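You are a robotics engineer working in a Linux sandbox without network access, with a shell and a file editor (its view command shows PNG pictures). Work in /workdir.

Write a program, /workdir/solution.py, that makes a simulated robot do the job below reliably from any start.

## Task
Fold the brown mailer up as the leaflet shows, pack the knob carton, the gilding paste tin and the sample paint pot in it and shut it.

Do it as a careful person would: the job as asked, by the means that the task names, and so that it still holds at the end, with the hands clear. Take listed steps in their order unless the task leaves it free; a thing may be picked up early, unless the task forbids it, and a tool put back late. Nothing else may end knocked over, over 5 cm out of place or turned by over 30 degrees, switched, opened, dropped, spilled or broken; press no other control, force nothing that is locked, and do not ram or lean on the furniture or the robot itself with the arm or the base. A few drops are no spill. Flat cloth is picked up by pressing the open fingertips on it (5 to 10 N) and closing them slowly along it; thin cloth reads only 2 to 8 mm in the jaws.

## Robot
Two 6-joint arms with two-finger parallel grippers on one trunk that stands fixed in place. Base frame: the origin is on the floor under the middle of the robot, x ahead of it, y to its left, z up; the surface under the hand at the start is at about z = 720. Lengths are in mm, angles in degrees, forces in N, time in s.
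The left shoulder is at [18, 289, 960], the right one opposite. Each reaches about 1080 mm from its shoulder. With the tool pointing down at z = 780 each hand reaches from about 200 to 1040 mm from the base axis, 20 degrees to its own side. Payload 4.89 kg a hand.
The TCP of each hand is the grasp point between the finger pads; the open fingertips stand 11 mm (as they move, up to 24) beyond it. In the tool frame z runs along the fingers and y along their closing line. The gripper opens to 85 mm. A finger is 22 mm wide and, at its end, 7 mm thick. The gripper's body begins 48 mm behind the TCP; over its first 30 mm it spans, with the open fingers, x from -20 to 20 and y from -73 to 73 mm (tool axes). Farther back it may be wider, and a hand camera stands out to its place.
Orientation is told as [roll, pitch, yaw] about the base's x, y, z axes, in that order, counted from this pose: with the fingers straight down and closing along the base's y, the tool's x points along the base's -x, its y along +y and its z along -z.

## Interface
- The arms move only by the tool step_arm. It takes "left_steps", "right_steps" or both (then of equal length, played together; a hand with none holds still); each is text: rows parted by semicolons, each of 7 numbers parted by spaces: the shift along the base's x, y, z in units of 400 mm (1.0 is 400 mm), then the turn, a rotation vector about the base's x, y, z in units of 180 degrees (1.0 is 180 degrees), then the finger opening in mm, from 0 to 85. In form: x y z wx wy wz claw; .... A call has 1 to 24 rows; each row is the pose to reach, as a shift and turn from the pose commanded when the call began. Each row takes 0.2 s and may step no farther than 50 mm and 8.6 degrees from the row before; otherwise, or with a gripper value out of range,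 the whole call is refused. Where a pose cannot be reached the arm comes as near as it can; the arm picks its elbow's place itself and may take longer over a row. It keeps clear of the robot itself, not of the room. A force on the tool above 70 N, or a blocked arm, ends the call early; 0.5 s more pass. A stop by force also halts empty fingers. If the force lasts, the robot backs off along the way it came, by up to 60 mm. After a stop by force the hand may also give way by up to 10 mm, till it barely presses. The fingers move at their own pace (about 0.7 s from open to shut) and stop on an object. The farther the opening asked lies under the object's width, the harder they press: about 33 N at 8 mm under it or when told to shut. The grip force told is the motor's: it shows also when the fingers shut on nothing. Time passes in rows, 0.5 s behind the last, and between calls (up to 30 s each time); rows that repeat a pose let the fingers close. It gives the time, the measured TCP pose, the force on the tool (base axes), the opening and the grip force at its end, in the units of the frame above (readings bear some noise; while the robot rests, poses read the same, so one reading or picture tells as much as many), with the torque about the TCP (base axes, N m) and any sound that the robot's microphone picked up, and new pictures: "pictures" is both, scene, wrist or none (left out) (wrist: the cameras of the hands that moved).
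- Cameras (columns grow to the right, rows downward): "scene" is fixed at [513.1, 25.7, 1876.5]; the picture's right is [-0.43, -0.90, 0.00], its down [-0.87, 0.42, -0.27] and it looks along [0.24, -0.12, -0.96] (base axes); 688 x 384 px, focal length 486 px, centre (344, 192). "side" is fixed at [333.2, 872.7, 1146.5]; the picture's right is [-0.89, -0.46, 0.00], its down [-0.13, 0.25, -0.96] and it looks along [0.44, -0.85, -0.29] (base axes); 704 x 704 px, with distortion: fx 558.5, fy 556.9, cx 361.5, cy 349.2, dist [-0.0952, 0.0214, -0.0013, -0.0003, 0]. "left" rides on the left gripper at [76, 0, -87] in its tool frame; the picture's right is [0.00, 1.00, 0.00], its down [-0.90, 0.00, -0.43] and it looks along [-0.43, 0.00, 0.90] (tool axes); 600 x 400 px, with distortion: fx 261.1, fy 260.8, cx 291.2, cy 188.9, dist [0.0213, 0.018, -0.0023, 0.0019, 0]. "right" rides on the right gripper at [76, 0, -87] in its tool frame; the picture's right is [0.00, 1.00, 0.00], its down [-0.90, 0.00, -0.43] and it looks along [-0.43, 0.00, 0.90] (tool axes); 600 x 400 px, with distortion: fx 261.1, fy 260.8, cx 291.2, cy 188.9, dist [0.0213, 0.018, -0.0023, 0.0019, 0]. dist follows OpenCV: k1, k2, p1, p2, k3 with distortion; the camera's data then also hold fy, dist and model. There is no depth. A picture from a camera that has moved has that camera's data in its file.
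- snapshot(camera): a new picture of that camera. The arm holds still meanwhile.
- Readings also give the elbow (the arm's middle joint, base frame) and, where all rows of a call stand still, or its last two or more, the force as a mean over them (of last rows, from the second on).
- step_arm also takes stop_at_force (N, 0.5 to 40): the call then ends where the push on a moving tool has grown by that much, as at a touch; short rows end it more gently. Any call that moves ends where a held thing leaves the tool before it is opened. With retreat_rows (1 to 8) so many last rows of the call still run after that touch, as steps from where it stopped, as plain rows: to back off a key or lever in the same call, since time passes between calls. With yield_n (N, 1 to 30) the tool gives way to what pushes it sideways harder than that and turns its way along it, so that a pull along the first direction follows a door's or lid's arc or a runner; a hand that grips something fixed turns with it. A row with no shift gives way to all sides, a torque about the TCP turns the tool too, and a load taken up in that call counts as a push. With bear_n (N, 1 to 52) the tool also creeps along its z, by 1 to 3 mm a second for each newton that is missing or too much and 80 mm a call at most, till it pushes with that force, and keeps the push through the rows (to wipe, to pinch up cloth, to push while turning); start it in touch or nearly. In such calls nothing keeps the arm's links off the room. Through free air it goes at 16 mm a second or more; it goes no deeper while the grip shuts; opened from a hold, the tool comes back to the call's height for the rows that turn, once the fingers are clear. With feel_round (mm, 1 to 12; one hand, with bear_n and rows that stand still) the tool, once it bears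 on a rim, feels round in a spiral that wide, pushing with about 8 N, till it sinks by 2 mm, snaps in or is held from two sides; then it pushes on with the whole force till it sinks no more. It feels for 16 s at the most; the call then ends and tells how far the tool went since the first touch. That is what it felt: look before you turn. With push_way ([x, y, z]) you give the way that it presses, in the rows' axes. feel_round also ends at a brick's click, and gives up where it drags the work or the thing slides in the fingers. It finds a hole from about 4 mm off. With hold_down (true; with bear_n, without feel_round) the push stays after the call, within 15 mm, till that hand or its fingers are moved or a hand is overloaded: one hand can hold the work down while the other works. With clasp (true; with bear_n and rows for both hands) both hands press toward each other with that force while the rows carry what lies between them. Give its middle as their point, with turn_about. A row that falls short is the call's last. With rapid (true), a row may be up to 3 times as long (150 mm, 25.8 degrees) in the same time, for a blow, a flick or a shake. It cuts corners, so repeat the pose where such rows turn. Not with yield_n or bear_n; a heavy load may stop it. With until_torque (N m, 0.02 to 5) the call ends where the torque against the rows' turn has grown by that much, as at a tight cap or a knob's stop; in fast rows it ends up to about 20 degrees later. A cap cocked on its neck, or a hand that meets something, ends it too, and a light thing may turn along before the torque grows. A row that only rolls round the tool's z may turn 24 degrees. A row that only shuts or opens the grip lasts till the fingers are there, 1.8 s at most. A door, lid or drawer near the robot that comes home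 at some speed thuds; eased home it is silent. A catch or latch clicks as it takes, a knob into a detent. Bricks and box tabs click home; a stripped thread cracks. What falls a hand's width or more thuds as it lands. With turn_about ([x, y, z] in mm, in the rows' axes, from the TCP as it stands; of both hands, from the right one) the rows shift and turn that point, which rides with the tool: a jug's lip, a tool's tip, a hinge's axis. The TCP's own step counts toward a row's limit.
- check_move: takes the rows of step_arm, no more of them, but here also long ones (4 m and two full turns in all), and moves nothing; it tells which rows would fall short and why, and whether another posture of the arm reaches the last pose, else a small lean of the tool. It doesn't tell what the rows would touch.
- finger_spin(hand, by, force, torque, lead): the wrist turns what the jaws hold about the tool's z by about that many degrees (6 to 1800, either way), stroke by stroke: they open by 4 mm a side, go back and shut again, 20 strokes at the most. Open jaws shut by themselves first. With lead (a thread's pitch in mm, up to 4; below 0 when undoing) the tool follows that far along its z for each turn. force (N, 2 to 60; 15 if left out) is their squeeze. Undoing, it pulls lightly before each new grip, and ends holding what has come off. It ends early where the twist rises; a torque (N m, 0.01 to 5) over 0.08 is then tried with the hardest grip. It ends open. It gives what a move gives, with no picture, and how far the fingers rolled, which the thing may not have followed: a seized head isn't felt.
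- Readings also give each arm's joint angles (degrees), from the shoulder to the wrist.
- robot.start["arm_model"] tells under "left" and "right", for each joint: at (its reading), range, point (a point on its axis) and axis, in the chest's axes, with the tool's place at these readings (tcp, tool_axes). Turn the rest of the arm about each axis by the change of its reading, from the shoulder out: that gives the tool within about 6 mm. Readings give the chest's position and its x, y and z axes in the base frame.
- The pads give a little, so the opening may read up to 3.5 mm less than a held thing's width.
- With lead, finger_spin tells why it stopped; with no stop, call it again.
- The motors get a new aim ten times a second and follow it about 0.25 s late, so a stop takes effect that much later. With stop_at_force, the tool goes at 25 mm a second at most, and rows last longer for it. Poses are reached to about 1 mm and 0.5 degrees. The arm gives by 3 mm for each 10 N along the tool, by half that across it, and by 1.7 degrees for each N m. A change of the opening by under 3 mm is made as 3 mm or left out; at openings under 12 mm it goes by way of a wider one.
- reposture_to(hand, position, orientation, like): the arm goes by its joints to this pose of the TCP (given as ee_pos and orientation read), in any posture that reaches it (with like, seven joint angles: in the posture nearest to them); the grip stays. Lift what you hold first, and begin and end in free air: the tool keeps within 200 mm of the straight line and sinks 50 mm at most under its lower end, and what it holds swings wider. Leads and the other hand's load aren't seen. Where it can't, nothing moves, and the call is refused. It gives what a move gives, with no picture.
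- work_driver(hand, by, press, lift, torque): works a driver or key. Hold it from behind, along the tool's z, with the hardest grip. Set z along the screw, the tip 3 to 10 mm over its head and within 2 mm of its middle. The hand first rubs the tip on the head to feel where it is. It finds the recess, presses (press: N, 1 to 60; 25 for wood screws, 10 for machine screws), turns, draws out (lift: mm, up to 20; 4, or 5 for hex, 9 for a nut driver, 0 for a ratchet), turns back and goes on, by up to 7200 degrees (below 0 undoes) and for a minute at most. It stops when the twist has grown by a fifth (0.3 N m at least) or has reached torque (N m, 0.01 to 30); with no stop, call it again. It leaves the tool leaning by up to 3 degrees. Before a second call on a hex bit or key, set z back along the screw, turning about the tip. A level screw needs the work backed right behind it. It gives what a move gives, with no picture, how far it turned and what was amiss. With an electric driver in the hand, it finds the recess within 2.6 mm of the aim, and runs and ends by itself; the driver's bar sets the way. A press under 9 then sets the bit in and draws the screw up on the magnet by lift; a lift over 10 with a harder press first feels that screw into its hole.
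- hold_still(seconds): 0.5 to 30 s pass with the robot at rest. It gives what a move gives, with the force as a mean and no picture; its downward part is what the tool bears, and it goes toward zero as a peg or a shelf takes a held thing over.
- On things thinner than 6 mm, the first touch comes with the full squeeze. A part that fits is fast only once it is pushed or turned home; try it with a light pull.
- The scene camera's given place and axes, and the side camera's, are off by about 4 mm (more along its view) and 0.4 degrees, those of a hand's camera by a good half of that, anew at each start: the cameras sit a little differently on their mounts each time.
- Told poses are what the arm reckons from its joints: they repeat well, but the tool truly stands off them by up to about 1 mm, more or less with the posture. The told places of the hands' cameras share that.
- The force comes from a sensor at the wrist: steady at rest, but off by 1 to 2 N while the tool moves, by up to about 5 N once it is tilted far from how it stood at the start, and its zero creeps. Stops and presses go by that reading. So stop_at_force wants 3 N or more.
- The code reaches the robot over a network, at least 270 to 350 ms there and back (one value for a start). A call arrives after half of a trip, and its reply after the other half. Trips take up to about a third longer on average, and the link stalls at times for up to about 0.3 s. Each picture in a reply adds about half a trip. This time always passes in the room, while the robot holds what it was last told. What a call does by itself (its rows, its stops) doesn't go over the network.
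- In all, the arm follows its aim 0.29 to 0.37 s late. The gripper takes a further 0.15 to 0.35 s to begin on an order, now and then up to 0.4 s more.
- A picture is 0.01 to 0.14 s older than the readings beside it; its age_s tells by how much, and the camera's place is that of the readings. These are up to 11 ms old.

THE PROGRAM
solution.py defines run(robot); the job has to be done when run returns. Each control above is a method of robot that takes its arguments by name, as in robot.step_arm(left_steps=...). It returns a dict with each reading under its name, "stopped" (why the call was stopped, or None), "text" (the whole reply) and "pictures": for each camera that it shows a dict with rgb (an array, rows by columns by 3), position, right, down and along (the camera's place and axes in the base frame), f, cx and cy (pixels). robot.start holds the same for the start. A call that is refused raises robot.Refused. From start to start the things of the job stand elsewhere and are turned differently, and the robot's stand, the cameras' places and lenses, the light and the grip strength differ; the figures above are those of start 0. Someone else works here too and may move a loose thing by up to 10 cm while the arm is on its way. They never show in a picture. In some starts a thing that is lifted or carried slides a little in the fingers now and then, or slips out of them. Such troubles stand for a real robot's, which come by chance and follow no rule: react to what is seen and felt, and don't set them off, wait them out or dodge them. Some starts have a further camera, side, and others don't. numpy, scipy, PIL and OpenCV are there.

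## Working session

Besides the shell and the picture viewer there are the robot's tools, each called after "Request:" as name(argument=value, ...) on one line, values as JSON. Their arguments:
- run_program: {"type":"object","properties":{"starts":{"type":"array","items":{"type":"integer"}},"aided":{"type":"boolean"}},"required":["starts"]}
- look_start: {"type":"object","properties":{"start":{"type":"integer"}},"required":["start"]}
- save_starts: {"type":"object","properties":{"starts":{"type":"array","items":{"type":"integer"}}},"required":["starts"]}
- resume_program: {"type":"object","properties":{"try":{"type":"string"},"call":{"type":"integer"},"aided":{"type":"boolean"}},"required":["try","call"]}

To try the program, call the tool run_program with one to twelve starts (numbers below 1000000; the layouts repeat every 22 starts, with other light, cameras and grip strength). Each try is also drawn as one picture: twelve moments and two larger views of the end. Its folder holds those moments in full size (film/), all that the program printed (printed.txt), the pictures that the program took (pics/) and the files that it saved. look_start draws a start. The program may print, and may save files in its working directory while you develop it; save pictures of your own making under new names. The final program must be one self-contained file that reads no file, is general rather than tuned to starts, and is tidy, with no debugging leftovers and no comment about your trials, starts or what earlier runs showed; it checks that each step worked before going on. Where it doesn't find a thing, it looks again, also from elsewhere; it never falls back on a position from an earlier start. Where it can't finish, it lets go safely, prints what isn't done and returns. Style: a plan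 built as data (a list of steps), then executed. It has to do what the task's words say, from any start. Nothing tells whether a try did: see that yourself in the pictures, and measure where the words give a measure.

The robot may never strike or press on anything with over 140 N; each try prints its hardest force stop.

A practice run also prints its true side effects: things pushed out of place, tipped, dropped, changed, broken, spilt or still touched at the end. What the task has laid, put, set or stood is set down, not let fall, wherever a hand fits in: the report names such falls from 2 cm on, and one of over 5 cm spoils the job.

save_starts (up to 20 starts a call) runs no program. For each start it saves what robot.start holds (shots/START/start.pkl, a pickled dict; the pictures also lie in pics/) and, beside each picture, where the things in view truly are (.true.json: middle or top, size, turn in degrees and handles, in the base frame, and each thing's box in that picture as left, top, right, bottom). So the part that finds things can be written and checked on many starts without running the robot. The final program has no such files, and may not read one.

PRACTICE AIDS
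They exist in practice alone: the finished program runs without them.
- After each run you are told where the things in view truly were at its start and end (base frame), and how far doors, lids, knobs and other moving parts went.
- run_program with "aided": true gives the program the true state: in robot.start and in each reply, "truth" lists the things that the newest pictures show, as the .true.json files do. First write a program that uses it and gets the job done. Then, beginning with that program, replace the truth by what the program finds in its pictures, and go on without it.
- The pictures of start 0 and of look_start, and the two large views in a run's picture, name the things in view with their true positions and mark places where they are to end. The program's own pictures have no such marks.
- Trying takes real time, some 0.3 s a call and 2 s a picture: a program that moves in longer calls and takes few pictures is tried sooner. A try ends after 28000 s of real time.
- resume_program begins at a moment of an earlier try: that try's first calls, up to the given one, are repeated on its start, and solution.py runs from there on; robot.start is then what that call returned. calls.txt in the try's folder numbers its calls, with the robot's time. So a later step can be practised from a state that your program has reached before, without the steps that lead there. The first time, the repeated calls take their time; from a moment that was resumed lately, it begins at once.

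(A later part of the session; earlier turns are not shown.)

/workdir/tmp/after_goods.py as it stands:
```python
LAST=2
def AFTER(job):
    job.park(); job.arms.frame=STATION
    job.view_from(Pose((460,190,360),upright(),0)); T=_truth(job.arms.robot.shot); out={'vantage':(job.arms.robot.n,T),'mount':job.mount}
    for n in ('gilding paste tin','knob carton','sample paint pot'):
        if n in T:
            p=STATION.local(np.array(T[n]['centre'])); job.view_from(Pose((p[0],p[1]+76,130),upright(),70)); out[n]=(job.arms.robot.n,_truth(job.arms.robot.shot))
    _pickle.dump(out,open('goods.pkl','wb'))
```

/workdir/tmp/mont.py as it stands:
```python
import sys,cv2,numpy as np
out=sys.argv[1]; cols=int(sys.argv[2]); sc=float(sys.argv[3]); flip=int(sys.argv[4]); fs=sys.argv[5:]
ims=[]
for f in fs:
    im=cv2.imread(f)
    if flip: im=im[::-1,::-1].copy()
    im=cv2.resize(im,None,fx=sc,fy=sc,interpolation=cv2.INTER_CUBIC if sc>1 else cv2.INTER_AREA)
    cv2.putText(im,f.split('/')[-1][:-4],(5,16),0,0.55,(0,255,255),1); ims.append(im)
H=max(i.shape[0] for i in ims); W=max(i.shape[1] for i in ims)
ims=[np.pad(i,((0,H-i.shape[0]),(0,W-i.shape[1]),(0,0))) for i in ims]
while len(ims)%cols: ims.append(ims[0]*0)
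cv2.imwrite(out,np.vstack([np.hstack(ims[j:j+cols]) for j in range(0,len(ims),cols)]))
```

```bash
cd /workdir && sed -n '/STEP raise the left/,$p' runs/052_start3/log.txt | sed 's/(left hand): the force on the tool changed by as much as was asked; the c/T/; s/(right hand): the force on the tool changed by as much as was asked; the /T/' | cut -c1-215 | head -62
```

```text
STEP raise the left flap after call 142
## raise the left flap
143 t355/683 r [21.7 -0.5 34.9] F[-0. -0.  0.] w0.0/36  | [-1.  -0.5] -0.2 fw=65 bw=58 lfe=84 lbe=85 rfe=85 rbe=83 row=36 riw=23
144 t357/687 r [22.1 -0.5 27.3] F[-0. -1.  2.] w0.0/36  5 T | [-1.  -0.5] -0.2 fw=65 bw=58 lfe=84 lbe=85 rfe=85 rbe=83 row=36 riw=23
145 t358/691 r [22.1 -0.7 26.5] F[ 7.  1. 36.] w0.0/35  | [-1.  -0.5] -0.2 fw=65 bw=58 lfe=84 lbe=85 rfe=85 rbe=83 row=36 riw=23
146 t362/700 l [-233.3   -0.4   31.1] F[-0.  0.  1.] w0.0/34  | [-1.  -0.7] -0.2 fw=65 bw=58 lfe=84 lbe=85 rfe=85 rbe=83 row=36
147 t364/704 l [-233.2   -0.9   24.2] F[-1.  0.  0.] w0.0/34  4 T | [-1.  -0.7] -0.2 fw=65 bw=58 lfe=84 lbe=85 rfe=85 rbe=83 row=36
148 t366/710 l [-226.4    0.5   24. ] F[-16.   0.   0.] w0.0/35  | [-1.  -0.7] -0.2 fw=65 bw=58 lfe=84 lbe=85 rfe=85 rbe=83 row=36
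149 t371/728 l [-200.8    0.8   71.3] F[-6. -2.  5.] w0.0/35  | [-1.  -0.7] -0.2 fw=65 bw=58 lfe=84 lbe=85 lwt=12 liw=47 rfe=85 rbe=83 row=36
150 t373/731 l [-2.099e+02  1.000e-01  8.570e+01] F[ 0. -0. -1.] w0.0/34  | [-1.  -0.7] -0.2 fw=65 bw=58 lfe=84 lbe=85 liw=20 rfe=85 rbe=83 row=36
151 t376/737 l [-245.7    1.6   27.9] F[ 0. -0.  0.] w0.0/35  | [-1.  -0.7] -0.2 fw=65 bw=58 lfe=84 lbe=85 liw=20 rfe=85 rbe=83 row=36
152 t380/752 l [-105.5   -0.7  103.9] F[0. 0. 1.] w0.0/35  | [-1.  -0.7] -0.2 fw=65 bw=58 lfe=84 lbe=85 low=79 lwt=11 liw=42 rfe=85 rbe=83 row=36
153 t383/759 l [-238.3   -0.5  152.2] F[ 0.  0. -1.] w0.0/35  | [-1.  -0.7] -0.2 fw=65 bw=58 lfe=84 lbe=85 low=38 liw=22 rfe=85 rbe=83 row=36
154 t385/763 r [ 31.   -1.2 127. ] F[ 0. -1.  0.] w0.0/36  | [-0.9 -0.7] -0.1 fw=65 bw=58 liw=22 rfe=85 rbe=83 row=36 riw=23
155 t390/771 l [-259.1  -40.1  169.5] F[-0.  1.  0.] w0.0/34 r [260.3 -39.9 169.9] F[ 0. -0.  0.] w0.0/36  | [-0.9 -0.8] 0.1 lfe=84 lbe=84 low=38 liw=22 rfe=85 rbe=83 row=36 riw=23
156 t392/774 r [ -0.4 -19.9 250.1] F[ 0. -1.  0.] w0.0/37  | [-1.1 -0.8] 0.1 fw=65 lfe=84 lbe=84 low=38 liw=22 rfe=85
157 snapshot right
158 t396/780 r [260.1 -39.9 170. ] F[-0. -0.  0.] w0.0/36  | [-1.6 -0.7] 0.1 lfe=84 lbe=84 low=38 liw=22 rfe=85 rbe=83 row=36 riw=23
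   LOOK look c158 [561.4   3.8] -89.1 share 0.88 fw=66 bw=59 lfe=91 lbe=86 low=37 lwt=10 liw=11 rfe=93 rbe=86 row=35 rwt=9 riw=15
   TRUE err [1.8 0.7] -0.02 fw=65 lfe=84 lbe=84 low=38 liw=22 rfe=85
STEP roll the left wall in after call 158
## roll the left wall in
159 t399/785 r [94.6 -0.  81.3] F[ 0. -1.  1.] w85.1/0  | [-1.6 -0.6] -0.2 fw=65 bw=58 liw=22 rfe=85 rbe=83 row=36 riw=23
160 t406/798 r [94.6  0.6 70.3] F[ 1. -1.  8.] w18.8/0  | [-1.6 -0.6] -0.2 fw=88 bw=89 liw=22 rfe=85 rbe=83 row=33 riw=22
161 t408/802 r [94.5  0.1 69.6] F[ 1. -0.  9.] w15.6/0  | [-1.6 -0.6] -0.2 fw=88 bw=90 liw=22 rfe=85 rbe=84 row=29 riw=22
162 t409/806 r [94.3  0.9 68.8] F[ 2. -1. 18.] w16.0/0  | [-1.6 -0.6] -0.2 fw=90 bw=91 liw=22 rfe=85 rbe=84 row=22 riw=22
163 t411/811 l [-199.9   -5.7   99.8] F[ 1. -1. -0.] w0.0/35  | [-1.5 -0.7] 0.0 bw=91 low=33 liw=22 rfe=85 rbe=84 row=19 riw=22
164 t417/827 l [-83.8  -5.7  90.1] F[-0. -1.  2.] w50.7/1  | [-1.6 -0.7] 0.1 lfe=88 lbe=89 low=66 lwt=8 liw=78 rfe=86 rbe=85 row=15
165 t418/830 l [-83.7  -5.8  90. ] F[-1. -0.  2.] w50.7/1  | [-1.6 -0.7] 0.1 lfe=88 lbe=89 low=66 lwt=8 liw=78 rfe=86 rbe=85 row=15
166 t421/836 r [94.7  0.5 69.8] F[ 2. -1.  6.] w24.3/0  | [-1.6 -0.7] 0.1 lfe=86 lbe=87 low=66 lwt=9 liw=78 rfe=84 rbe=83 row=26
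167 t427/851 l [-86.9  -5.7  49.5] F[11. -0. 13.] w35.1/18  | [-5.3 -1.3] 0.4 lfe=90 lbe=90 low=89 lwt=73 liw=99 rfe=84 rbe=81 row=25 riw=22
168 t428/854 l [-87.   -5.7  49.5] F[10. -0. 13.] w35.1/17  | [-5.3 -1.3] 0.4 lfe=90 lbe=90 low=89 lwt=73 liw=99 rfe=84 rbe=81 row=25 riw=22
169 t431/862 l [-86.1  -5.6  47.6] F[ 8. -1. 16.] w35.1/20  | [-5.3 -1.3] 0.4 lfe=90 lbe=90 low=89 lwt=73 liw=100 rfe=84 rbe=80 row=25 riw=22
170 t438/880 l [-84.7  -6.5  49.7] F[ 2. -2.  6.] w44.1/2  | [-5.9 -1.6] 0.7 lfe=89 lbe=89 low=88 lwt=71 liw=86 rfe=84 rbe=79 row=25 riw=22
171 t440/886 l [-90.4  -5.   92.5] F[ 0. -0.  0.] w0.0/34  | [-6.4 -1.9] 1.1 lfe=86 lbe=85 lwt=48 liw=70 rfe=84 rbe=78 row=25 riw=22
172 t442/893 l [-89.3  -5.1  86.8] F[-0. -8. 34.] w0.0/35  | [-6.3 -1.6] 0.7 lfe=87 lbe=89 low=42 lwt=46 liw=78 rfe=83 rbe=78 row=25 riw=22
173 t445/899 l [-90.6 -15.  121.2] F[ 0. -1. -1.] w0.0/36  4 (left hand): the held thing left the tool; the commanded pose is now the  | [-6.4 -1.9] 1.1 lfe=85 lbe=85 lwt=41 liw=56 rfe=83 rbe=78 row=26 riw=22
##   setback: a hand was stopped: stopped in row 4 (left hand): the held thing left the tool; the commanded pose is now the measured one
174 t447/903 l [-91.3 -30.2 189.4] F[ 0. -1. -1.] w0.0/35  | [-6.6 -1.7] 0.6 fw=89 bw=86 liw=56 rfe=83 rbe=78 row=26 riw=22
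175 t449/907 r [ 94.7 -13.  138.9] F[-0. -1. -0.] w23.6/0  | [-6.4 -1.5] 0.5 fw=71 lfe=84 lwt=41 liw=56 rfe=83 rbe=78 row=26 riw=22
176 t453/914 l [-259.3  -40.2  170.2] F[ 0.  0. -0.] w0.0/35 r [259.8 -40.  170. ] F[ 0. -0.  0.] w0.0/36  | [-6.3 -1.6] 0.7 lfe=84 lbe=85 low=43 lwt=41 liw=56 rfe=83 row=26 riw=22
177 t456/918 r [ -1.  -19.8 250.3] F[ 0.  0. -0.] w0.0/36  | [-6.3 -1.7] 0.6 fw=71 lfe=84 lbe=85 low=43 lwt=41 liw=56 rfe=83
178 snapshot right
179 t459/924 r [260.5 -39.9 169.8] F[-0. -1. -0.] w0.0/36  | [-1.8 -1. ] 0.0 lfe=84 lbe=85 low=43 lwt=41 liw=56 rfe=83 row=26 riw=22
   LOOK look c179 [560.7   8.2] -88.5 share 0.92 fw=72 bw=65 lfe=92 lbe=87 low=43 lwt=38 liw=63 rfe=93 rbe=82 row=25 rwt=9 riw=15
   TRUE err [1.9 1.1] 0.03 fw=71 lfe=84 lbe=85 low=43 lwt=41 liw=56 rfe=83
##   not folded far enough: left outer wall, left wall top, left inner wall, front wall, back wall
## roll the left wall in
180 t463/929 r [95.6  0.4 80.6] F[ 0. -1.  0.] w85.1/0  | [-2.2 -1. ] -0.0 fw=71 bw=64 lwt=41 liw=56 rfe=83 rbe=78 row=26 riw=22
181 t475/956 r [95.3  0.9 70.2] F[ 0. -2.  9.] w16.7/0  | [-2.2 -1. ] -0.0 fw=86 bw=89 lwt=41 rfe=84 rbe=78 row=18 riw=22
182 t477/961 r [95.4  0.8 69.9] F[ 1.  0. 10.] w16.3/0  | [-2.2 -1. ] -0.0 fw=84 bw=89 lwt=41 rfe=84 rbe=78 row=17 riw=22
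183 t479/965 r [96.1  1.8 67.4] F[ 4. -1. 15.] w16.7/0  | [-2.2 -1. ] -0.0 fw=87 bw=92 l=-2 lwt=41 rfe=84 rbe=77 riw=22
184 t481/971 l [-199.    -5.4   98.8] F[ 1. -1. -0.] w0.0/36  | [-1.9 -1.1] 0.1 bw=92 low=43 lwt=41 liw=56 rfe=84 rbe=77 riw=22
185 t487/987 l [-83.9  -5.4  89.5] F[ 1. -1. -0.] w50.7/0  | [-1.8 -1. ] 0.0 lfe=84 lbe=88 low=42 lwt=44 liw=62 rfe=84 rbe=78
186 t488/991 l [-83.8  -5.4  89.5] F[ 1. -1. -0.] w50.7/0  | [-1.8 -1. ] 0.0 lfe=84 lbe=88 low=43 lwt=44 liw=62 rfe=84 rbe=78
187 t489/994 r [95.3  0.5 68.3] F[ 0. -0.  6.] w24.9/0  | [-1.8 -1. ] 0.0 lfe=84 lbe=87 low=43 lwt=44 liw=62 rfe=84 rbe=78 row=8
188 t495/1009 l [-89.3  -5.   48. ] F[2. 1. 8.] w35.1/17  | [ 5.8 -1.9] 1.6 lfe=81 lbe=105 low=36 lwt=53 liw=72 rfe=92 rbe=88 row=10
189 t496/1013 l [-89.4  -5.   47.9] F[1. 0. 8.] w35.1/17  | [ 5.8 -1.9] 1.6 lfe=81 lbe=105 low=36 lwt=53 liw=72 rfe=92 rbe=88 row=10
190 t499/1021 l [-89.5  -5.   48. ] F[-2. -1. 17.] w35.1/19  | [ 5.8 -1.9] 1.6 lfe=83 lbe=107 low=37 lwt=50 liw=75 rfe=92 rbe=88 row=10
191 t502/1029 l [-89.9  -5.2  49.4] F[-3. -3.  4.] w44.1/3  | [ 5.8 -1.9] 1.6 lfe=92 lbe=115 low=40 lwt=50 liw=74 rfe=92 rbe=88 row=10
192 t504/1034 l [-90.3  -5.1  92.7] F[ 0. -0.  1.] w0.0/35  | [ 5.5 -1.5] 1.3 lfe=84 lbe=87 low=30 lwt=47 liw=71 rfe=92 rbe=88 row=10
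193 t507/1040 l [-90.7  -4.7  72.9] F[ 0. -1.  0.] w0.0/34  | [ 5.5 -1.5] 1.3 lfe=82 lbe=86 low=16 lwt=52 liw=80 rfe=92 rbe=88 row=10
```

```bash
cd /workdir && ls -la --time-style=+%H:%M tmp/p*.py tmp/after_goods.py; for f in tmp/p6.py tmp/p7.py; do echo "--- $f"; cut -c1-260 $f; done; grep -l "click" runs/*/printed.txt
```

```text
-rw-r--r-- 1 agent agent   496 02:24 tmp/after_goods.py
-rw-r--r-- 1 agent agent   837 18:34 tmp/p1.py
-rw-r--r-- 1 agent agent   710 18:37 tmp/p2.py
-rw-r--r-- 1 agent agent   934 19:01 tmp/p3.py
-rw-r--r-- 1 agent agent   958 20:00 tmp/p4.py
-rw-r--r-- 1 agent agent  1741 21:19 tmp/p5.py
-rw-r--r-- 1 agent agent  1759 21:03 tmp/p6.py
-rw-r--r-- 1 agent agent   323 01:18 tmp/p7.py
-rw-r--r-- 1 agent agent  2173 01:51 tmp/p8.py
-rw-r--r-- 1 agent agent  2173 01:59 tmp/p8a.py
-rw-r--r-- 1 agent agent  1829 02:04 tmp/p9.py
-rw-r--r-- 1 agent agent  3732 19:47 tmp/panel.py
-rw-r--r-- 1 agent agent 13276 02:04 tmp/prim.py
--- tmp/p6.py
def run(robot):
    b=Bot(robot)
    B=Frame((539.1,0.4),-90.35)
    hold(b,B,'left',-30,30,tilted(160,25,-90),n=45,bias=(0,-0.2))
    pry(b,B,'right',(25,-56.5),-90,57.5,-90,[[5,10,15,20,25,30,35,40,45]],P=18)
    b.go(right=[edge_pose(B,(25,-56.5),-90,57.5,0,0,-90,12,4)]+swing(B,(25,-56.5),-90,57.5,-90,[15,25,40,55,70,85,100,115,133,133]),v=12); angs_(b)
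    b.go(right=swing(B,(25,-56.5),-90,57.5,-90,[110,90,70,60])+[at(B,(40,-110,110),tilted(0,0,-90))],v=25,free=True)
    let_go(b,'left',None,50)
    hold(b,B,'left',-55,90,tilted(140,30,180),n=25,other=[tilt_pose(B,0,60,85)])
    b.go(right=[tilt_pose(B,0,0,85)],free=True)
    b.go(right=[tilt_pose(B,0,0,0)])
    b.go(right=[tilt_pose(B,a) for a in (10,20,30,40,50,60,70,70,55,40)],v=15); angs_(b)
    let_go(b,'left',None,150)
    b.go(right=[tilt_pose(B,a) for a in (30,20,10,0)],left=[at(B,(-220,0,150),tilted(180,40,-90))],v=15); angs_(b)
    hold(b,B,'left',-130,0,tilted(180,40,-90),n=25)
    b.go(right=[(None,None,60)]); b.go(right=[(b.cmd['right'][0]+[0,0,70],)],free=True); angs_(b)
    R=tilted(0,45,-90)
    b.go(right=[at(B,(200,130,130),R,g=0),at(B,(155,180,14),R)]+back_path(B,1,[15,25,35,45,60,75,90,105,120,130,139,139]),v=25); print(b.F('right'),end=''); angs_(b)
    b.go(right=back_path(B,1,[120,100,80,60])+[at(B,(200,130,110),R)],v=30,free=True); angs_(b)
    sweep_ears(b,B,1)
    hold(b,B,'right',135,0,tilted(0,35,-90),n=25,high=110)
    let_go(b,'left',None,100)
    sweep_ears(b,B,-1)
    b.go(left=[at(B,(-222,0,120),tilted(0,0,180))])
    let_go(b,'right',None,100)
    B=frame_of(b.truth(show=False)); angs_(b)
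    hold(b,B,'right',20,0,tilted(0,5,-90),n=38,bias=(-0.15,0),high=100)
    raise_flap(b,B,-1)
    let_go(b,'right',None,100)
    b.snap('scene'); angs_(b)
--- tmp/p7.py
def run(robot):
    b=Bot(robot); b.grip={'left':0,'right':0}
    T=b.truth(); B=Frame((541,3),-90.2)
    for n in GOODS: pack(b,B,n,T[n]['centre'],T[n]['yaw'] if 'carton' in n else None)
    b.go(right=[tipp(B,0,0,160,0,0,40)],free=True); b.truth(('right',))
    b.go(right=[tipp(B,200,0,200,0,0)],free=True); T=b.truth()
runs/041_start0/printed.txt
runs/042_start0/printed.txt
```

```bash
cd /workdir && for r in 039 040 041 042 043; do echo "=== $r"; sed -n '/^def run/,$p' runs/${r}_start0/solution.py | cut -c1-280; cut -c1-170 runs/${r}_start0/printed.txt | head -40; done 2>&1 | head -230
```

```text
=== 039
def run(robot):
    b=Bot(robot)
    B=Frame((541.3,2.1),-90.1)
    b.cmd['left']=straddle(B,-1,[(58,70,50,0)])[0][:2]; b.grip={'left':50,'right':17}; F0=np.array([-0.8,-0.3,0])
    b.go(right=[(None,None,24)]*3); print(b.F('right'),b.last['right_gripper_width']); b.truth()
    trace(b,B,-1,[(50,60,52,0),(50,50,52,0),(54,40,48,0),(62,30,38,0),(70,24,28,0),(76,22,22,0),(80,22,18,0),(83,22,14,0),(90,22,0,0),(90,22,0,0)],F0)
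    b.truth(('left','scene'))
    b.go(left=[(None,None,40)]*3); angs_(b)
    b.go(left=straddle(B,-1,[(70,90,40,0)]),free=True); angs_(b)
    b.snap('left')
[-1.3 -1.2 13.1] 26.9
TRUTH ([541.0, 2.0, 721.0], -90.0, 0) {'lbe': 89.7, 'lfe': 89.9, 'liw': 28.7, 'llw': -2.1, 'low': 90.1, 'lwt': 57.0, 'rbe': 80.5, 'rfe': 83.5, 'rlw': -0.3, 'row': 0.0, 'r
[-76.  80.] [-1. -1.  3.] 50.8  90 63 36 0 0
[-76.  70.] [-2. -0.  4.] 51.2  90 67 45 0 0
[-78.  60.] [-0.  1.  3.] 48.5  90 68 59 0 0
[-81.  51.] [ 0. -1.  2.] 38.4  90 68 76 0 0
[-84.  46.] [1. 0. 2.] 27.5  90 69 89 0 0
[-87.  44.] [ 2. -1.  1.] 21.9  90 69 97 0 0
[-88.  44.] [ 1.  0. -0.] 18.4  90 69 102 0 0
[-89.  44.] [ 1. -0. -0.] 14.5  90 69 106 0 0
[-90.  44.] [-3. -1.  0.] 9.2  90 69 111 0 0
[-90.  44.] [-3. -0.  0.] 9.2  90 68 112 0 0
TRUTH ([542.0, 2.0, 722.0], -90.0, 0) {'lbe': 89.6, 'lfe': 89.6, 'liw': 112.2, 'llw': -1.4, 'low': 90.1, 'lwt': 67.8, 'rbe': 80.8, 'rfe': 83.5, 'rlw': -0.3, 'row': 0.2, '
    ([542.0, 2.0], -90.0, 0) lbe=90 lfe=90 liw=97 llw=-1 low=89 lwt=60 rbe=81 rfe=84
    ([542.0, 2.0], -90.0, 0) lbe=89 lfe=89 liw=85 llw=-1 low=85 lwt=52 rbe=81 rfe=84
=== 040
def run(robot):
    b=Bot(robot)
    B=Frame((541.3,2.1),-90.1)
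    b.cmd['left']=straddle(B,-1,[(58,70,50,0)])[0][:2]; b.grip={'left':50,'right':17}; F0=np.array([-0.8,-0.3,0])
    p=b.meas('right')[0]
    for dz,g in((3,17),(6,21),(8,24)):
        b.go(right=[(p+[0,0,dz],None,g)]*2); print(b.F('right'),b.last['right_gripper_width'],b.last['right_ee_pos']); T=b.truth(('side','right'),False); print([(k,T[k]['now']) for k in('front wall','back wall','lid') if k in T],[T[k]['centre'] for k in('right front ear','right b
    trace(b,B,-1,[(50,60,52,0),(50,50,52,0),(54,40,48,0),(62,30,38,0),(70,24,28,0),(76,22,22,0),(80,22,18,0),(83,22,14,0),(90,22,0,0),(90,22,0,0)],F0)
    b.truth(('left','scene'))
    b.go(left=[(None,None,40)]*3); angs_(b)
    b.go(left=straddle(B,-1,[(70,90,40,0)]),free=True); angs_(b)
    b.snap('left')
[-0.1 -0.8 12.8] 17.7 [544.0, -92.2, 785.4]
[] [[511.0, -90.0, 748.0], [573.0, -92.0, 748.0]]
[ 0.3 -0.4  5.7] 21.9 [543.0, -92.5, 785.5]
[] [[510.0, -90.0, 748.0], [573.0, -92.0, 749.0]]
[-0.3 -2.4  5.2] 24.5 [542.9, -92.5, 787.6]
[] [[509.0, -90.0, 749.0], [574.0, -92.0, 750.0]]
[-76.  80.] [-2.  0.  2.] 50.8  90 67 32 0 0
[-76.  69.] [-1.  0.  2.] 50.8  90 79 33 0 0
[-78.  59.] [-0. -0.  1.] 47.6  90 93 32 0 0
[-81.  52.] [-0.  1.  3.] 38.1  88 98 43 0 0
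[-84.  46.] [ 1. -0.  1.] 28.4  89 98 57 0 0
[-87.  45.] [ 1. -1.  1.] 21.2  89 90 73 0 0
[-88.  44.] [3. 0. 1.] 21.2  89 89 75 0 0
[-90.  45.] [-0.  1.  3.] 17.7  89 78 91 0 0
[-92.  45.] [-5. -1.  3.] 9.2  90 70 110 0 0
[-91.  45.] [-5. -1.  3.] 9.2  90 70 110 0 0
TRUTH ([542.0, 4.0, 721.0], -90.0, 0) {'lbe': 89.8, 'lfe': 89.8, 'liw': 110.1, 'llw': -1.3, 'low': 90.3, 'lwt': 70.0, 'rbe': 75.8, 'rfe': 80.3, 'rlw': -0.4, 'row': 0.2, '
    ([542.0, 4.0], -90.0, 0) lbe=90 lfe=90 liw=103 llw=-1 low=90 lwt=76 rbe=76 rfe=80
    ([542.0, 4.0], -90.0, 0) lbe=90 lfe=90 liw=103 llw=-1 low=90 lwt=76 rbe=76 rfe=80
=== 041
def run(robot):
    b=Bot(robot)
    B=Frame((542,4),-90.1)
    b.grip={'left':40,'right':24}
    def tipp(u,v,z,t,lv): return at(B,(u,v,z),rot((1,0,0),lv)@tilted(0,t,-90),g=0)
    b.go(left=[tipp(-90,0,90,0,12),tipp(-90,0,70,0,12)],free=True)
    for z in (62,58,54,50):
        b.go(left=[tipp(-90,0,z,0,12)]*2,v=4); print(b.F('left'),b.last.get('sound'),end=''); angs_(b)
    print(list(b.last)); print(b.last['text'][-600:])
    b.go(left=[tipp(-90,0,100,0,12)],free=True); angs_(b)
    p=b.meas('right')[0]; b.go(right=[(p+[0,0,15],None,35)],v=10,free=True); b.go(right=[(p+[-30,-100,120],None,0)],free=True)
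    b.go(left=[tipp(-120,0,160,0,0)],free=True); b.truth(('left','scene'))
   >> ['heard: click, click']
[-1.4 -0.1  4.3] None    ([542.0, 4.0], -90.0, 0) lbe=90 lfe=90 liw=99 llw=-1 low=90 lwt=81 rbe=76 rfe=80
[-2.7  0.2 11.5] None    ([542.0, 4.0], -90.0, 0) lbe=90 lfe=90 liw=99 llw=-1 low=90 lwt=81 rbe=76 rfe=80
[-5.1 -0.3 20. ] None    ([542.0, 4.0], -90.0, 0) lbe=90 lfe=90 liw=95 llw=-1 low=90 lwt=86 rbe=76 rfe=80
[-4.4 -0.7 27.7] None    ([542.0, 4.0], -90.0, 0) lbe=90 lfe=90 liw=89 llw=-1 low=90 lwt=91 rbe=76 rfe=80
['stopped', 'text', 'time', 'left_ee_pos', 'left_orientation', 'left_contact_force', 'left_ft_torque', 'left_gripper_width', 'left_grasp_force', 'left_joint angles', 'lef
les: [22.7, 26.8, 0.0, 117.1, 155.1, 94.0, 22.6]
left_elbow: [234.0, 339.9, 1339.1]
right_ee_pos: [542.8, -92.9, 787.8]
right_orientation: [-10.0, -0.2, 89.7]
right_contact_force: [-0.2, -1.6, 4.8]
right_ft_torque: [0.18, -0.11, 0.03]
right_gripper_width: 24.0
right_grasp_force: 0.1
right_joint angles: [22.4, 29.4, 0.0, 115.6, 154.3, 93.7, -67.6]
right_elbow: [250.1, -334.1, 1330.1]
left joints allow a turn about the tool's z of: [190.0, -150.0]
chest position: [-0.6, -0.0, 959.9]
chest axes: [[1.0, 0.0, 0.0007], [0.0, 1.0, 0.0001], [-0.0007, -0.0001, 1.0]]
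stops so far: 1, the hardest at 70 N
    ([541.0, 4.0], -90.0, 0) lbe=90 lfe=90 liw=89 llw=-1 low=90 lwt=90 rbe=76 rfe=80
TRUTH ([541.0, 4.0, 721.0], -90.0, 0) {'lbe': 89.5, 'liw': 88.8, 'llw': -1.3, 'low': 89.5, 'lwt': 90.5, 'l': -0.8, 'rfe': 80.2, 'riw': 0.0, 'rlw': -0.4, 'rwt': 0.5, 'tf':
=== 042
def run(robot):
    b=Bot(robot)
    B=Frame((541,4),-90.3); b.grip={'left':0,'right':0}
    pinch_hold(b,B,-1)
    s=1; h='right'
    pry(b,B,h,(s*154.6,0),0,58.9,0,range(5,56,5),P=14)
    swing_flap(b,B,1)
    b.go(right=straddle(B,1,[(200,130,0,25),(190,78,0,25)]),free=True); F0=b.F('right')
    trace(b,B,1,[(100,75,0,10),(86,68,0,0),(82,58,0,0)],F0) if 0 else None
    b.go(right=straddle(B,1,[(150,77,0,25),(120,76,0,20),(100,75,0,10),(89,73,0,3),(86,68,0,0),(83,62,0,0)]),v=8)
    trace(b,B,1,[(82,58,0,0),(78,62,0,0),(68,69,0,0),(58,70,50,0),(50,60,52,0),(50,50,52,0),(54,40,48,0),(62,30,38,0),(70,24,28,0),(78,22,20,0),(90,22,0,0)],F0)
    for t in (4,8,12):
        p=shear(B,1,t); b.go(right=[p,p],v=8); print(t,np.round((b.F(h)-F0)@B.R),b.last['right_gripper_width'],b.last.get('heard'),end=''); angs_(b)
    b.go(right=[(None,None,40)]*3); angs_(b)
    b.go(right=[tipp(B,90,0,85,0,12,40),tipp(B,90,0,75,0,12),tipp(B,90,0,70,0,12)],free=True)
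    b.go(right=[tipp(B,90,0,50,0,12)]*2,v=4); print(b.F(h),b.last.get('heard'),end=''); angs_(b)
    b.go(right=[tipp(B,90,0,100,0,12),tipp(B,200,0,200,0,0)],free=True)
    b.go(left=[(None,None,40)]*3); b.go(left=[tipp(B,-90,0,100,0,12,40),tipp(B,-200,0,200,0,0)],free=True); b.truth()
pinch 9.5 [-1.5  0.4  0.5]
bear [-5.6  2.7 23.4] [536.4, 93.7, 765.6]
table -0.5 pre 4.0 [13.   0.2  0.9]
  a 55 rad 9.7 tan 2.5    ([542.0, 4.0], -90.0, 0) bw=90 fw=91 lfe=90 liw=90 llw=-1 low=90 lwt=91 rbe=76 riw=47 rwt=9
    ([542.0, 4.0], -90.0, 0) lfe=90 liw=90 llw=-1 low=90 lwt=91 rbe=88 rfe=88 riw=44 row=77 rwt=11
[83. 85.] [ 6.  1. 11.] 0.0  90 94 26 0 0
[78. 85.] [2. 2. 4.] 0.0  86 81 27 0 0
[68. 92.] [2. 2. 2.] 0.0  83 66 26 0 0
[83. 90.] [1. 1. 2.] 50.0  77 69 29 0 0
[76. 80.] [2. 0. 2.] 53.2  82 74 31 0 0
[77. 69.] [0. 1. 3.] 52.9  82 82 34 89 0
[78. 60.] [1. 2. 4.] 47.3  86 82 45 89 0
[82. 51.] [0. 2. 2.] 38.4  88 94 48 89 0
[84. 47.] [-0.  2.  3.] 28.4  89 98 57 89 0
[86. 45.] [-8.  0.  4.] 22.8  89 97 63 89 0
[92. 47.] [ 5. -1.  9.] 9.2  90 72 108 0 0
4 [4. 1. 9.] 10.0 None    ([542.0, 2.0], -90.0, 0) lfe=90 liw=90 llw=-1 low=90 lwt=91 rbe=90 rfe=90 riw=106 row=90 rwt=74
   >> ['heard: click, click']
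8 [ 4. -0.  9.] 12.8 click, click    ([542.0, 2.0], -90.0, 0) lfe=90 liw=90 llw=-1 low=90 lwt=91 rbe=90 rfe=90 riw=101 row=90 rwt=80
12 [ 7. -0. 10.] 16.0 None    ([542.0, 2.0], -90.0, 0) lfe=90 liw=90 llw=-1 low=90 lwt=91 rbe=90 rfe=90 riw=100 row=90 rwt=81
   >> ["right hand out of reach, approached as far as the arm can: row 1 (row 1: the arm can't take that pose from this posture; short by 0.0 mm and 3.0 degre"]
    ([542.0, 2.0], -90.0, 0) lfe=90 liw=89 llw=-1 low=90 lwt=92 rbe=90 rfe=90 riw=98 row=90 rwt=81
[-6.   0.5 29.2] None    ([542.0, 2.0], -90.0, 0) lfe=90 liw=89 llw=-1 low=90 lwt=92 rbe=90 rfe=90 riw=86 row=90 rwt=94
TRUTH ([541.0, 3.0, 721.0], -90.0, 0) {'lfe': 89.5, 'liw': 89.0, 'llw': -1.2, 'low': 89.5, 'lwt': 90.3, 'rfe': 89.5, 'riw': 86.0, 'rlw': -0.4, 'row': 89.5, 'rwt': 93.3, '
=== 043
def run(robot):
    b=Bot(robot); b.grip={'left':0,'right':0}
    T=b.truth(); B=Frame((541,3),-90.2)
    for n in GOODS: pack(b,B,n,T[n]['centre'],T[n]['yaw'] if 'carton' in n else None)
    b.go(right=[tipp(B,0,0,160,0,0,40)],free=True); b.truth(('right',))
    b.go(right=[tipp(B,200,0,200,0,0)],free=True); T=b.truth()
TRUTH ([541.0, 3.0, 721.0], -90.0, 0) {'liw': 89.0, 'llw': -1.2, 'low': 89.5, 'lwt': 90.3, 'rbe': 89.5, 'rfe': 89.5, 'riw': 86.0, 'rlw': -0.4, 'row': 89.5, 'rwt': 93.3, '
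gilding paste tin 42.3 17.3 [-0.3 -1.  -0.1]
42.3 [ 0.  -1.9  1.5] stopped in row 24 (right hand): the force on the tool passed its limit at 73 N (the readings are from after the stop); the commanded pose is now the
[ 1.4434766   0.15542304 12.34810384]
knob carton 33.7 7.4 [-0.2 -0.1  0.2]
33.7 [-0.9 -0.6 -0.3] None
[ 0.15998463 -0.23287978  0.02603612]
sample paint pot 39.6 17.8 [-0.4 -0.5  0.3]
39.6 [-0.6 -0.8 -0.6] None
[-0.03903563  0.33406936 -3.13294364]
TRUTH ([500.0, 193.0, 721.0], -90.0, 0) {'bw': 90.5, 'lbe': 89.5, 'llw': -1.2, 'lwt': 90.3, 'l': 0.5, 'rbe': 89.5, 'riw': 86.0, 'rlw': 1.1, 'row': 89.5, 'rwt': 93.2, 'tf'
TRUTH ([500.0, 193.0, 721.0], -90.0, 0) {'bw': 90.5, 'fw': 89.4, 'lbe': 89.5, 'liw': 89.0, 'llw': -1.2, 'low': 89.5, 'lwt': 90.3, 'l': 0.5, 'rlw': 1.1, 'rwt': 93.2, 'tf':
```

```bash
cd /workdir && for r in 035 036 037 038; do echo "=== $r"; sed -n '/^def run/,$p' runs/${r}_start0/solution.py | cut -c1-260; cut -c1-170 runs/${r}_start0/printed.txt | head -24; done 2>&1 | head -150
```

```text
=== 035
def run(robot):
    b=Bot(robot)
    B=Frame((542,3.3),-89.4)
    hold(b,B,'right',20,0,tilted(0,5,-90),n=40,bias=(-0.15,0),high=100)
    s=-1; h='left'; az=180
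    p0=(s*93.3,0); k=dict(lean=((0,50),(18,40)),d=20)
    b.go(**{h:[edge_pose(B,p0,az,120,0,18,az,12,60),edge_pose(B,p0,az,120,0,18,az,12,8)]},free=True)
    b.go(**{h:swing(B,p0,az,120,az,[3,12,18,25],**k)+swing(B,p0,az,112,az,[40,55,70,85,98,98],**k)},v=14)
    b.go(**{h:swing(B,p0,az,112,az,[80,65,50],**k)+[at(B,(s*230,0,130),tilted(az,20,az))]},v=25,free=True)
    let_go(b,'right',None,100)
    B=frame_of(b.truth(show=False))
    ear_hold(b,B,1,n=20)
    if b.F('right')[2]<10: return
    def do(rows):
        for p in straddle(B,-1,rows):
            b.go(left=[p,p],v=8); print(np.round(B.inv(b.meas('left')[0])[::2]),np.round((b.F('left')-F0)@B.R),b.last['left_gripper_width'],b.last.get('sound') or '',*['%s=%.0f'%(n.split()[1][0],now(b,n) or 0) for n in('left outer wall','left wall top','left i
    b.go(left=straddle(B,-1,[(200,130,0,25),(190,78,0,25)]),free=True); F0=b.F('left')
    do([(150,77,0,25),(120,76,0,20),(100,75,0,10),(89,73,0,3),(86,68,0,0),(83,62,0,0),(82,56,0,0)])
    b.go(right=[(b.meas('right')[0]+[0,0,3],)]*2,v=4); print(b.F('right'))
    do([(82,55,0,0),(82,50,0,0)]); b.snap('left')
    do([(78,62,0,0),(68,69,0,0),(58,70,50,0),(50,60,52,0),(50,50,52,0),(54,40,48,0),(62,30,38,0),(70,24,28,0),(78,22,20,0),(90,22,0,0),(90,22,0,0)])
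    b.snap('left')
    b.go(left=[(None,None,30)]*3); angs_(b)
    b.snap('left','scene')
frame [541.7   2.8] -89.9
ears [-0.  -1.4  4.9] 16.0    ([542.0, 3.0], -90.0, 0) bw=90 fw=92 liw=17 lwt=1 l=1 rbe=79 rfe=83 rlw=1
bear [ 0.9 -1.3 13.7]    ([542.0, 3.0], -90.0, 0) bw=92 fw=92 liw=17 lwt=1 l=-3 rbe=79 rfe=83
[-160.   98.] [-1. -0. -0.] 0.0  o=55 w=2 i=17 w=0
[-128.   98.] [-1.  0.  0.] 0.0  o=73 w=3 i=19 w=0
[-105.   98.] [-3.  1.  1.] 0.0  o=86 w=5 i=23 w=0
[-92.  97.] [-8.  0.  4.] 0.0  o=90 w=14 i=31 w=0
[-88.  94.] [-8.  0. 10.] 0.0  o=90 w=28 i=33 w=0
[-84.  89.] [-5. -0. 12.] 0.0  o=90 w=62 i=26 w=0
[-83.  89.] [-9. -4. 24.] 0.0  o=90 w=66 i=27 w=0
[-0.2 -1.6 14.9]
[-84.  88.] [-9. -4. 27.] 0.0  o=90 w=68 i=26 w=0
[-84.  88.] [-11.  -6.  38.] 0.0  o=90 w=69 i=26 w=0
[-78.  88.] [-3.  2.  8.] 0.0  o=90 w=70 i=26 w=0
[-68.  92.] [-1.  1.  2.] 0.0  o=90 w=60 i=24 w=0
[-83.  90.] [-0. -0.  2.] 50.8  o=90 w=59 i=25 w=0
[-76.  81.] [-1. -1.  4.] 50.8  o=90 w=65 i=32 w=0
[-76.  71.] [-1. -1.  4.] 51.2  o=90 w=70 i=42 w=0
[-78.  62.] [-0.  1.  4.] 48.5  o=90 w=70 i=56 w=0
[-81.  52.] [ 0. -0.  3.] 38.8  o=90 w=71 i=74 w=0
[-84.  47.] [ 1. -0.  2.] 28.1  o=90 w=71 i=87 w=0
[-88.  45.] [1. 1. 2.] 20.1  o=90 w=71 i=98 w=0
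[-90.  45.] [-0.  1.  1.] 9.2  o=90 w=69 i=111 w=0
[-90.  45.] [-0.  0.  0.] 9.2  o=90 w=68 i=112 w=0
=== 036
def run(robot):
    b=Bot(robot)
    B=Frame((542,3.3),-89.4)
    hold(b,B,'right',20,0,tilted(0,5,-90),n=40,bias=(-0.15,0),high=100)
    swing_flap(b,B,-1)
    let_go(b,'right',None,100)
    B=frame_of(b.truth(show=False))
    ear_hold(b,B,1,n=20)
    if b.F('right')[2]<10: return
    b.go(left=straddle(B,-1,[(200,130,0,25),(190,78,0,25)]),free=True); F0=b.F('left')
    b.go(left=straddle(B,-1,[(150,77,0,25),(120,76,0,20),(100,75,0,10),(89,73,0,3),(86,68,0,0),(83,62,0,0),(82,58,0,0),(78,62,0,0),(68,69,0,0)]),v=8)
    trace(b,B,-1,[(58,70,50,0),(50,60,52,0),(50,54,52,0)],F0)
    p=b.meas('right')[0]; b.go(right=[(p+[0,0,15],),(p+[-30,-30,80],)],v=10,free=True); angs_(b)
    trace(b,B,-1,[(50,50,52,0),(54,40,48,0),(62,30,38,0),(70,24,28,0),(78,22,20,0),(90,22,0,0),(90,22,0,0)],F0)
    b.snap('left')
    b.go(left=[(None,None,30)]*3); angs_(b)
    b.snap('left','scene')
    ([542.0, 3.0], -90.0, 0) bw=56 fw=64 lbe=87 lfe=87 liw=28 low=86 lwt=8 rbe=79 rfe=83
frame [541.3   2.1] -90.1
ears [ 2.3 -0.8  5.4] 16.8    ([541.0, 2.0], -90.0, 0) bw=89 fw=90 liw=17 lwt=1 l=1 rbe=79 rfe=83 rlw=1
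bear [ 1.  -1.8 15.6]    ([541.0, 2.0], -90.0, 0) bw=92 fw=92 liw=17 lwt=1 l=-2 rbe=79 rfe=83
[-83.  89.] [0. 0. 2.] 50.8  90 57 29 0 0
[-76.  81.] [-2. -0.  4.] 51.2  90 62 35 0 0
[-76.  74.] [-1.  1.  4.] 51.2  90 66 40 0 0
    ([541.0, 2.0], -90.0, 0) lbe=90 lfe=90 liw=41 llw=-2 low=90 lwt=68 rbe=79 rfe=83
[-76.  70.] [-1.  0.  3.] 50.8  90 70 42 0 0
[-78.  60.] [-1. -0.  3.] 47.9  90 73 53 0 0
[-81.  52.] [0. 1. 2.] 38.1  90 77 63 83 0
[-84.  47.] [-1.  1.  3.] 28.7  90 79 74 83 0
[-88.  45.] [-1. -0.  2.] 19.2  90 81 86 83 0
[-90.  46.] [-0. -0.  3.] 9.2  90 70 110 82 0
[-90.  46.] [-0. -0.  3.] 9.2  90 70 110 82 0
    ([542.0, 12.0], -91.0, 0) fw=80 lbe=89 lfe=89 liw=89 low=88 lwt=64 rbe=79 rfe=83
=== 037
def run(robot):
    b=Bot(robot)
    B=Frame((541.3,2.1),-90.1)
    b.cmd['left']=straddle(B,-1,[(58,70,50,0)])[0][:2]; b.grip={'left':50,'right':17}; F0=np.array([-0.8,-0.3,0])
    trace(b,B,-1,[(62,60,46,0),(66,54,40,0)],F0)
    p=b.meas('right')[0]; b.go(right=[(p+[0,0,15],),(None,None,30),(p+[-30,-30,80],)],v=10,free=True); angs_(b)
    trace(b,B,-1,[(71,49,31,0),(75,45,24,0),(79,40,18,0),(82,35,15,0),(84,30,12,0),(85,26,9,0)],F0)
    b.snap('left')
    print('lean')
    for t in (4,8,12,16):
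        R=rot((1,0,0),15)@tilted(0,t,-90); g=9+36*sind(t)
        p=at(B,(-95,0,60-t/5),R,(0,(-1 if R[0,1]>0 else 1)*g/2,23.5-36),0)
        b.go(left=[p,p],v=8); print(t,np.round((b.F('left')-F0)@B.R),b.last['left_gripper_width'],b.last.get('sound'),end=''); angs_(b)
    b.snap('left')
    b.go(left=[(None,None,40)]*3); angs_(b)
[-84.  82.] [1. 0. 4.] 46.4  89 64 38 0 0
[-85.  76.] [1. 1. 5.] 40.8  88 71 44 0 0
    ([541.0, 2.0], -90.0, 0) bw=81 fw=81 lbe=90 lfe=89 liw=40 llw=-1 low=87 lwt=76 l=-1 rfe=81
[-86.  72.] [0. 2. 4.] 31.6  87 75 51 81 81
[-87.  68.] [-1. -0.  5.] 24.8  89 73 67 81 81
[-89.  64.] [-2.  0.  5.] 18.9  90 71 85 81 81
[-90.  59.] [-2. -0.  6.] 16.0  90 71 95 81 81
[-91.  53.] [-3. -0.  5.] 13.3  90 71 103 82 82
[-90.  52.] [-4. -1. 10.] 11.6  90 69 107 82 82
lean
4 [ 0. -5. 12.] 10.0 None    ([550.0, 2.0], -90.0, 0) bw=82 fw=82 lbe=90 lfe=90 liw=111 llw=-1 low=90 lwt=69 rbe=78 rfe=81
8 [-3. -2. 13.] 12.1 None    ([551.0, 2.0], -90.0, 0) bw=82 fw=82 lbe=90 lfe=90 liw=110 llw=-1 low=90 lwt=70 rbe=78 rfe=81
12 [-1. -3. 15.] 14.8 None    ([551.0, 2.0], -90.0, 0) bw=82 fw=82 lbe=90 lfe=90 liw=109 llw=-1 low=90 lwt=71 rbe=78 rfe=81
16 [-2. -4. 17.] 18.0 None    ([551.0, 2.0], -90.0, 0) bw=83 fw=83 lbe=90 lfe=90 liw=107 llw=-1 low=90 lwt=73 rbe=78 rfe=81
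   >> ["left hand out of reach, approached as far as the arm can: row 1 (row 1: the arm can't take that pose from this posture; short by 0.0 mm and 4.0 degree"]
    ([550.0, 11.0], -91.0, 0) bw=80 fw=80 lbe=89 lfe=89 liw=92 llw=-1 low=88 lwt=59 l=-1 rfe=81
=== 038
def run(robot):
    b=Bot(robot)
    B=Frame((541.3,2.1),-90.1)
    def tipp(u,v,z,t,lv): return at(B,(u,v,z),rot((1,0,0),lv)@tilted(0,t,-90),g=0)
    def show(h): print(h[0],np.round(B.inv(b.meas(h)[0]+b.meas(h)[1]@[0,0,23.5])),np.round(b.F(h)@B.R),b.last.get('sound') or '',(b.last['stopped'] or '')[:30],*['%.0f'%(now(b,k) or 0) for k in('left outer wall','left wall top','left inner wall','front wall','
    b.cmd['left']=straddle(B,-1,[(58,70,50,0)])[0][:2]; b.grip={'left':50,'right':17}
    b.go(left=straddle(B,-1,[(58,72,50,0),(70,72,25,0),(83,71,0,0),(83,71,0,0)])+[tipp(-86,-20,70,-8,15),tipp(-84,-20,62,-8,15),tipp(-83,-20,58,-8,15)],v=6); show('left')
    p=b.meas('right')[0]; b.go(right=[(p+[0,0,15],),(None,None,30)],v=10,free=True); b.go(right=[(p+[-30,-30,60],None,0)],free=True); show('left')
    for z in (55,52):
        b.go(left=[tipp(-83,-20,z,-8,15)]*2); show('left')
    b.go(right=[tipp(10,10,100,52,12),tipp(-42,10,60,52,12)],free=True); show('right')
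    for u,z in((-46,42),(-54,28),(-66,20),(-76,18),(-80,18),(-83,18),(-87,18)):
        b.go(right=[tipp(u,10,z,52,12)]*2,v=8); show('right')
    b.snap('left','right')
    b.go(right=[tipp(-50,10,25,52,12),tipp(0,10,100,52,12)],v=20,free=True); show('right')
    b.go(left=[tipp(-83,-20,100,-8,15)],v=10); show('left'); angs_(b)
    b.snap('right','scene')
l [-84. -18.  65.] [-4.  0. 19.]   87 79 15 0 0
l [-83. -18.  65.] [-3. -1. 19.]   88 80 14 92 0
l [-83. -18.  65.] [-3. -1. 23.]   88 80 14 92 0
l [-83. -18.  65.] [-4. -2. 30.]   88 80 13 92 0
r [-39.  11.  59.] [ 8.  1. -6.]   87 81 20 82 81
r [-49.  10.  43.] [-1. -2. -2.]   88 84 38 82 82
r [-57.   9.  29.] [-1. -2. -3.]   88 86 56 83 83
r [-69.   9.  21.] [-1. -2. -4.]   86 75 45 81 81
r [-79.   9.  19.] [ 0. -3. -5.]   86 73 44 81 81
r [-82.  10.  19.] [-0. -2. -4.]   85 73 43 81 81
r [-86.  10.  19.] [-1. -0. -4.]   85 72 43 81 81
r [-89.  10.  19.] [ 2.  1. -4.]   85 72 43 80 80
r [ -3.   9. 101.] [-2. -2. -3.]   85 72 43 80 80
l [-83. -19. 100.] [ 0. -1. -1.]   50 49 27 71 62
    ([549.0, 44.0], -83.0, 0) bw=62 fw=71 lbe=84 lfe=86 liw=27 low=50 lwt=49 rbe=78 rfe=64
```

```bash
cd /workdir && ls pics | head; ls runs/00[1-6]*/ | head -40; grep -il leaflet tmp/*.py runs/00*/solution.py | head
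```

```text
runs/003_start0/:
calls.txt
film
film.png
pics
printed.txt
solution.py

runs/004_start0/:
calls.txt
film
film.png
pics
printed.txt
solution.py

runs/005_start0/:
calls.txt
film
film.png
pics
printed.txt
solution.py

runs/006_start0/:
calls.txt
film
film.png
pics
printed.txt
solution.py
```

View /workdir/start0/pics/000_side.png

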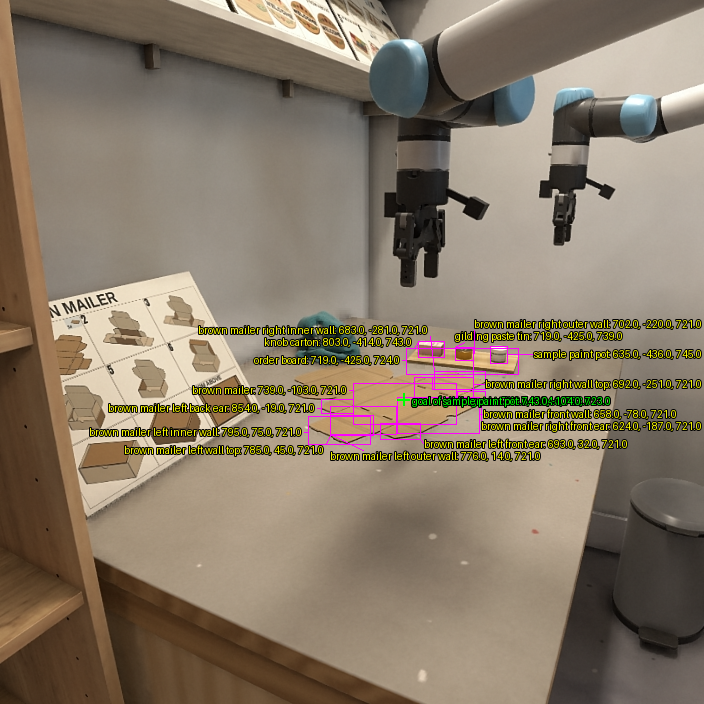

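```bash
cd /workdir && ls runs | head -5; ls runs/003_start0/pics runs/004_start0/pics; sed -n '/^def run/,$p' runs/003_start0/solution.py | cut -c1-200 | head -20; ls runs/00[12]* 2>/dev/null
```

```text
003_start0
004_start0
005_start0
006_start0
007_start0
runs/003_start0/pics:
000_left.json
000_left.png
000_right.json
000_right.png
000_scene.json
000_scene.png
000_side.json
000_side.png
001_left.json
001_left.png
002_left.json
002_left.png
003_left.json
003_left.png
005_left.json
005_left.png
006_left.json
006_left.png
007_left.json
007_left.png
009_left.json
009_left.png
011_left.json
011_left.png
013_left.json
013_left.png
014_left.json
014_left.png
015_left.json
015_left.png
016_left.json
016_left.png
016_scene.json
016_scene.png
018_left.json
018_left.png
018_scene.json
018_scene.png

runs/004_start0/pics:
000_left.json
000_left.png
000_right.json
000_right.png
000_scene.json
000_scene.png
000_side.json
000_side.png
009_scene.json
009_scene.png
011_scene.json
011_scene.png
012_right.json
012_right.png
013_right.json
013_right.png
013_scene.json
013_scene.png
014_scene.json
014_scene.png
015_side.json
015_side.png
def run(robot):
    b=Bot(robot)
    b.go(left=[((760,270,930),rpy(0,-35,0))],pictures='wrist')
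    print(b.last['text']); print(b.last.keys())
    for y in (370,270,170):
        for x,z in ((880,830),(930,920)):
            b.go(left=[((x,y,z),rpy(0,-45,0))],pictures='wrist')
    b.go(left=[((760,170,930),rpy(0,0,0))])
    for x,y in ((760,0),(760,-200),(900,-150)):
        b.go(left=[((x,y,820),rpy(0,15,0))],pictures='wrist')
    b.go(left=[((900,-150,950),rpy(0,20,0))],pictures='wrist')
    b.go(left=[((600,-150,800),rpy(0,0,0),0),(None,),(None,),(None,),(None,)],pictures='both')
    b.go(left=[((500,-150,760),rpy(0,0,0),0)])
    b.go(left=[((500,-150,700),)],v=4,stop_at_force=5,pictures='both')
    print(b.last['text'])
    b.last=robot.hold_still(seconds=1); b.say(['left'])
    b.go(left=[(b.cmd['left'][0]+[0,0,30],)])
```

```bash
cd /workdir && python3 tmp/mont.py tmp/m.png 2 1.5 1 runs/003_start0/pics/001_left.png runs/003_start0/pics/005_left.png
```

```text
(no output)
```

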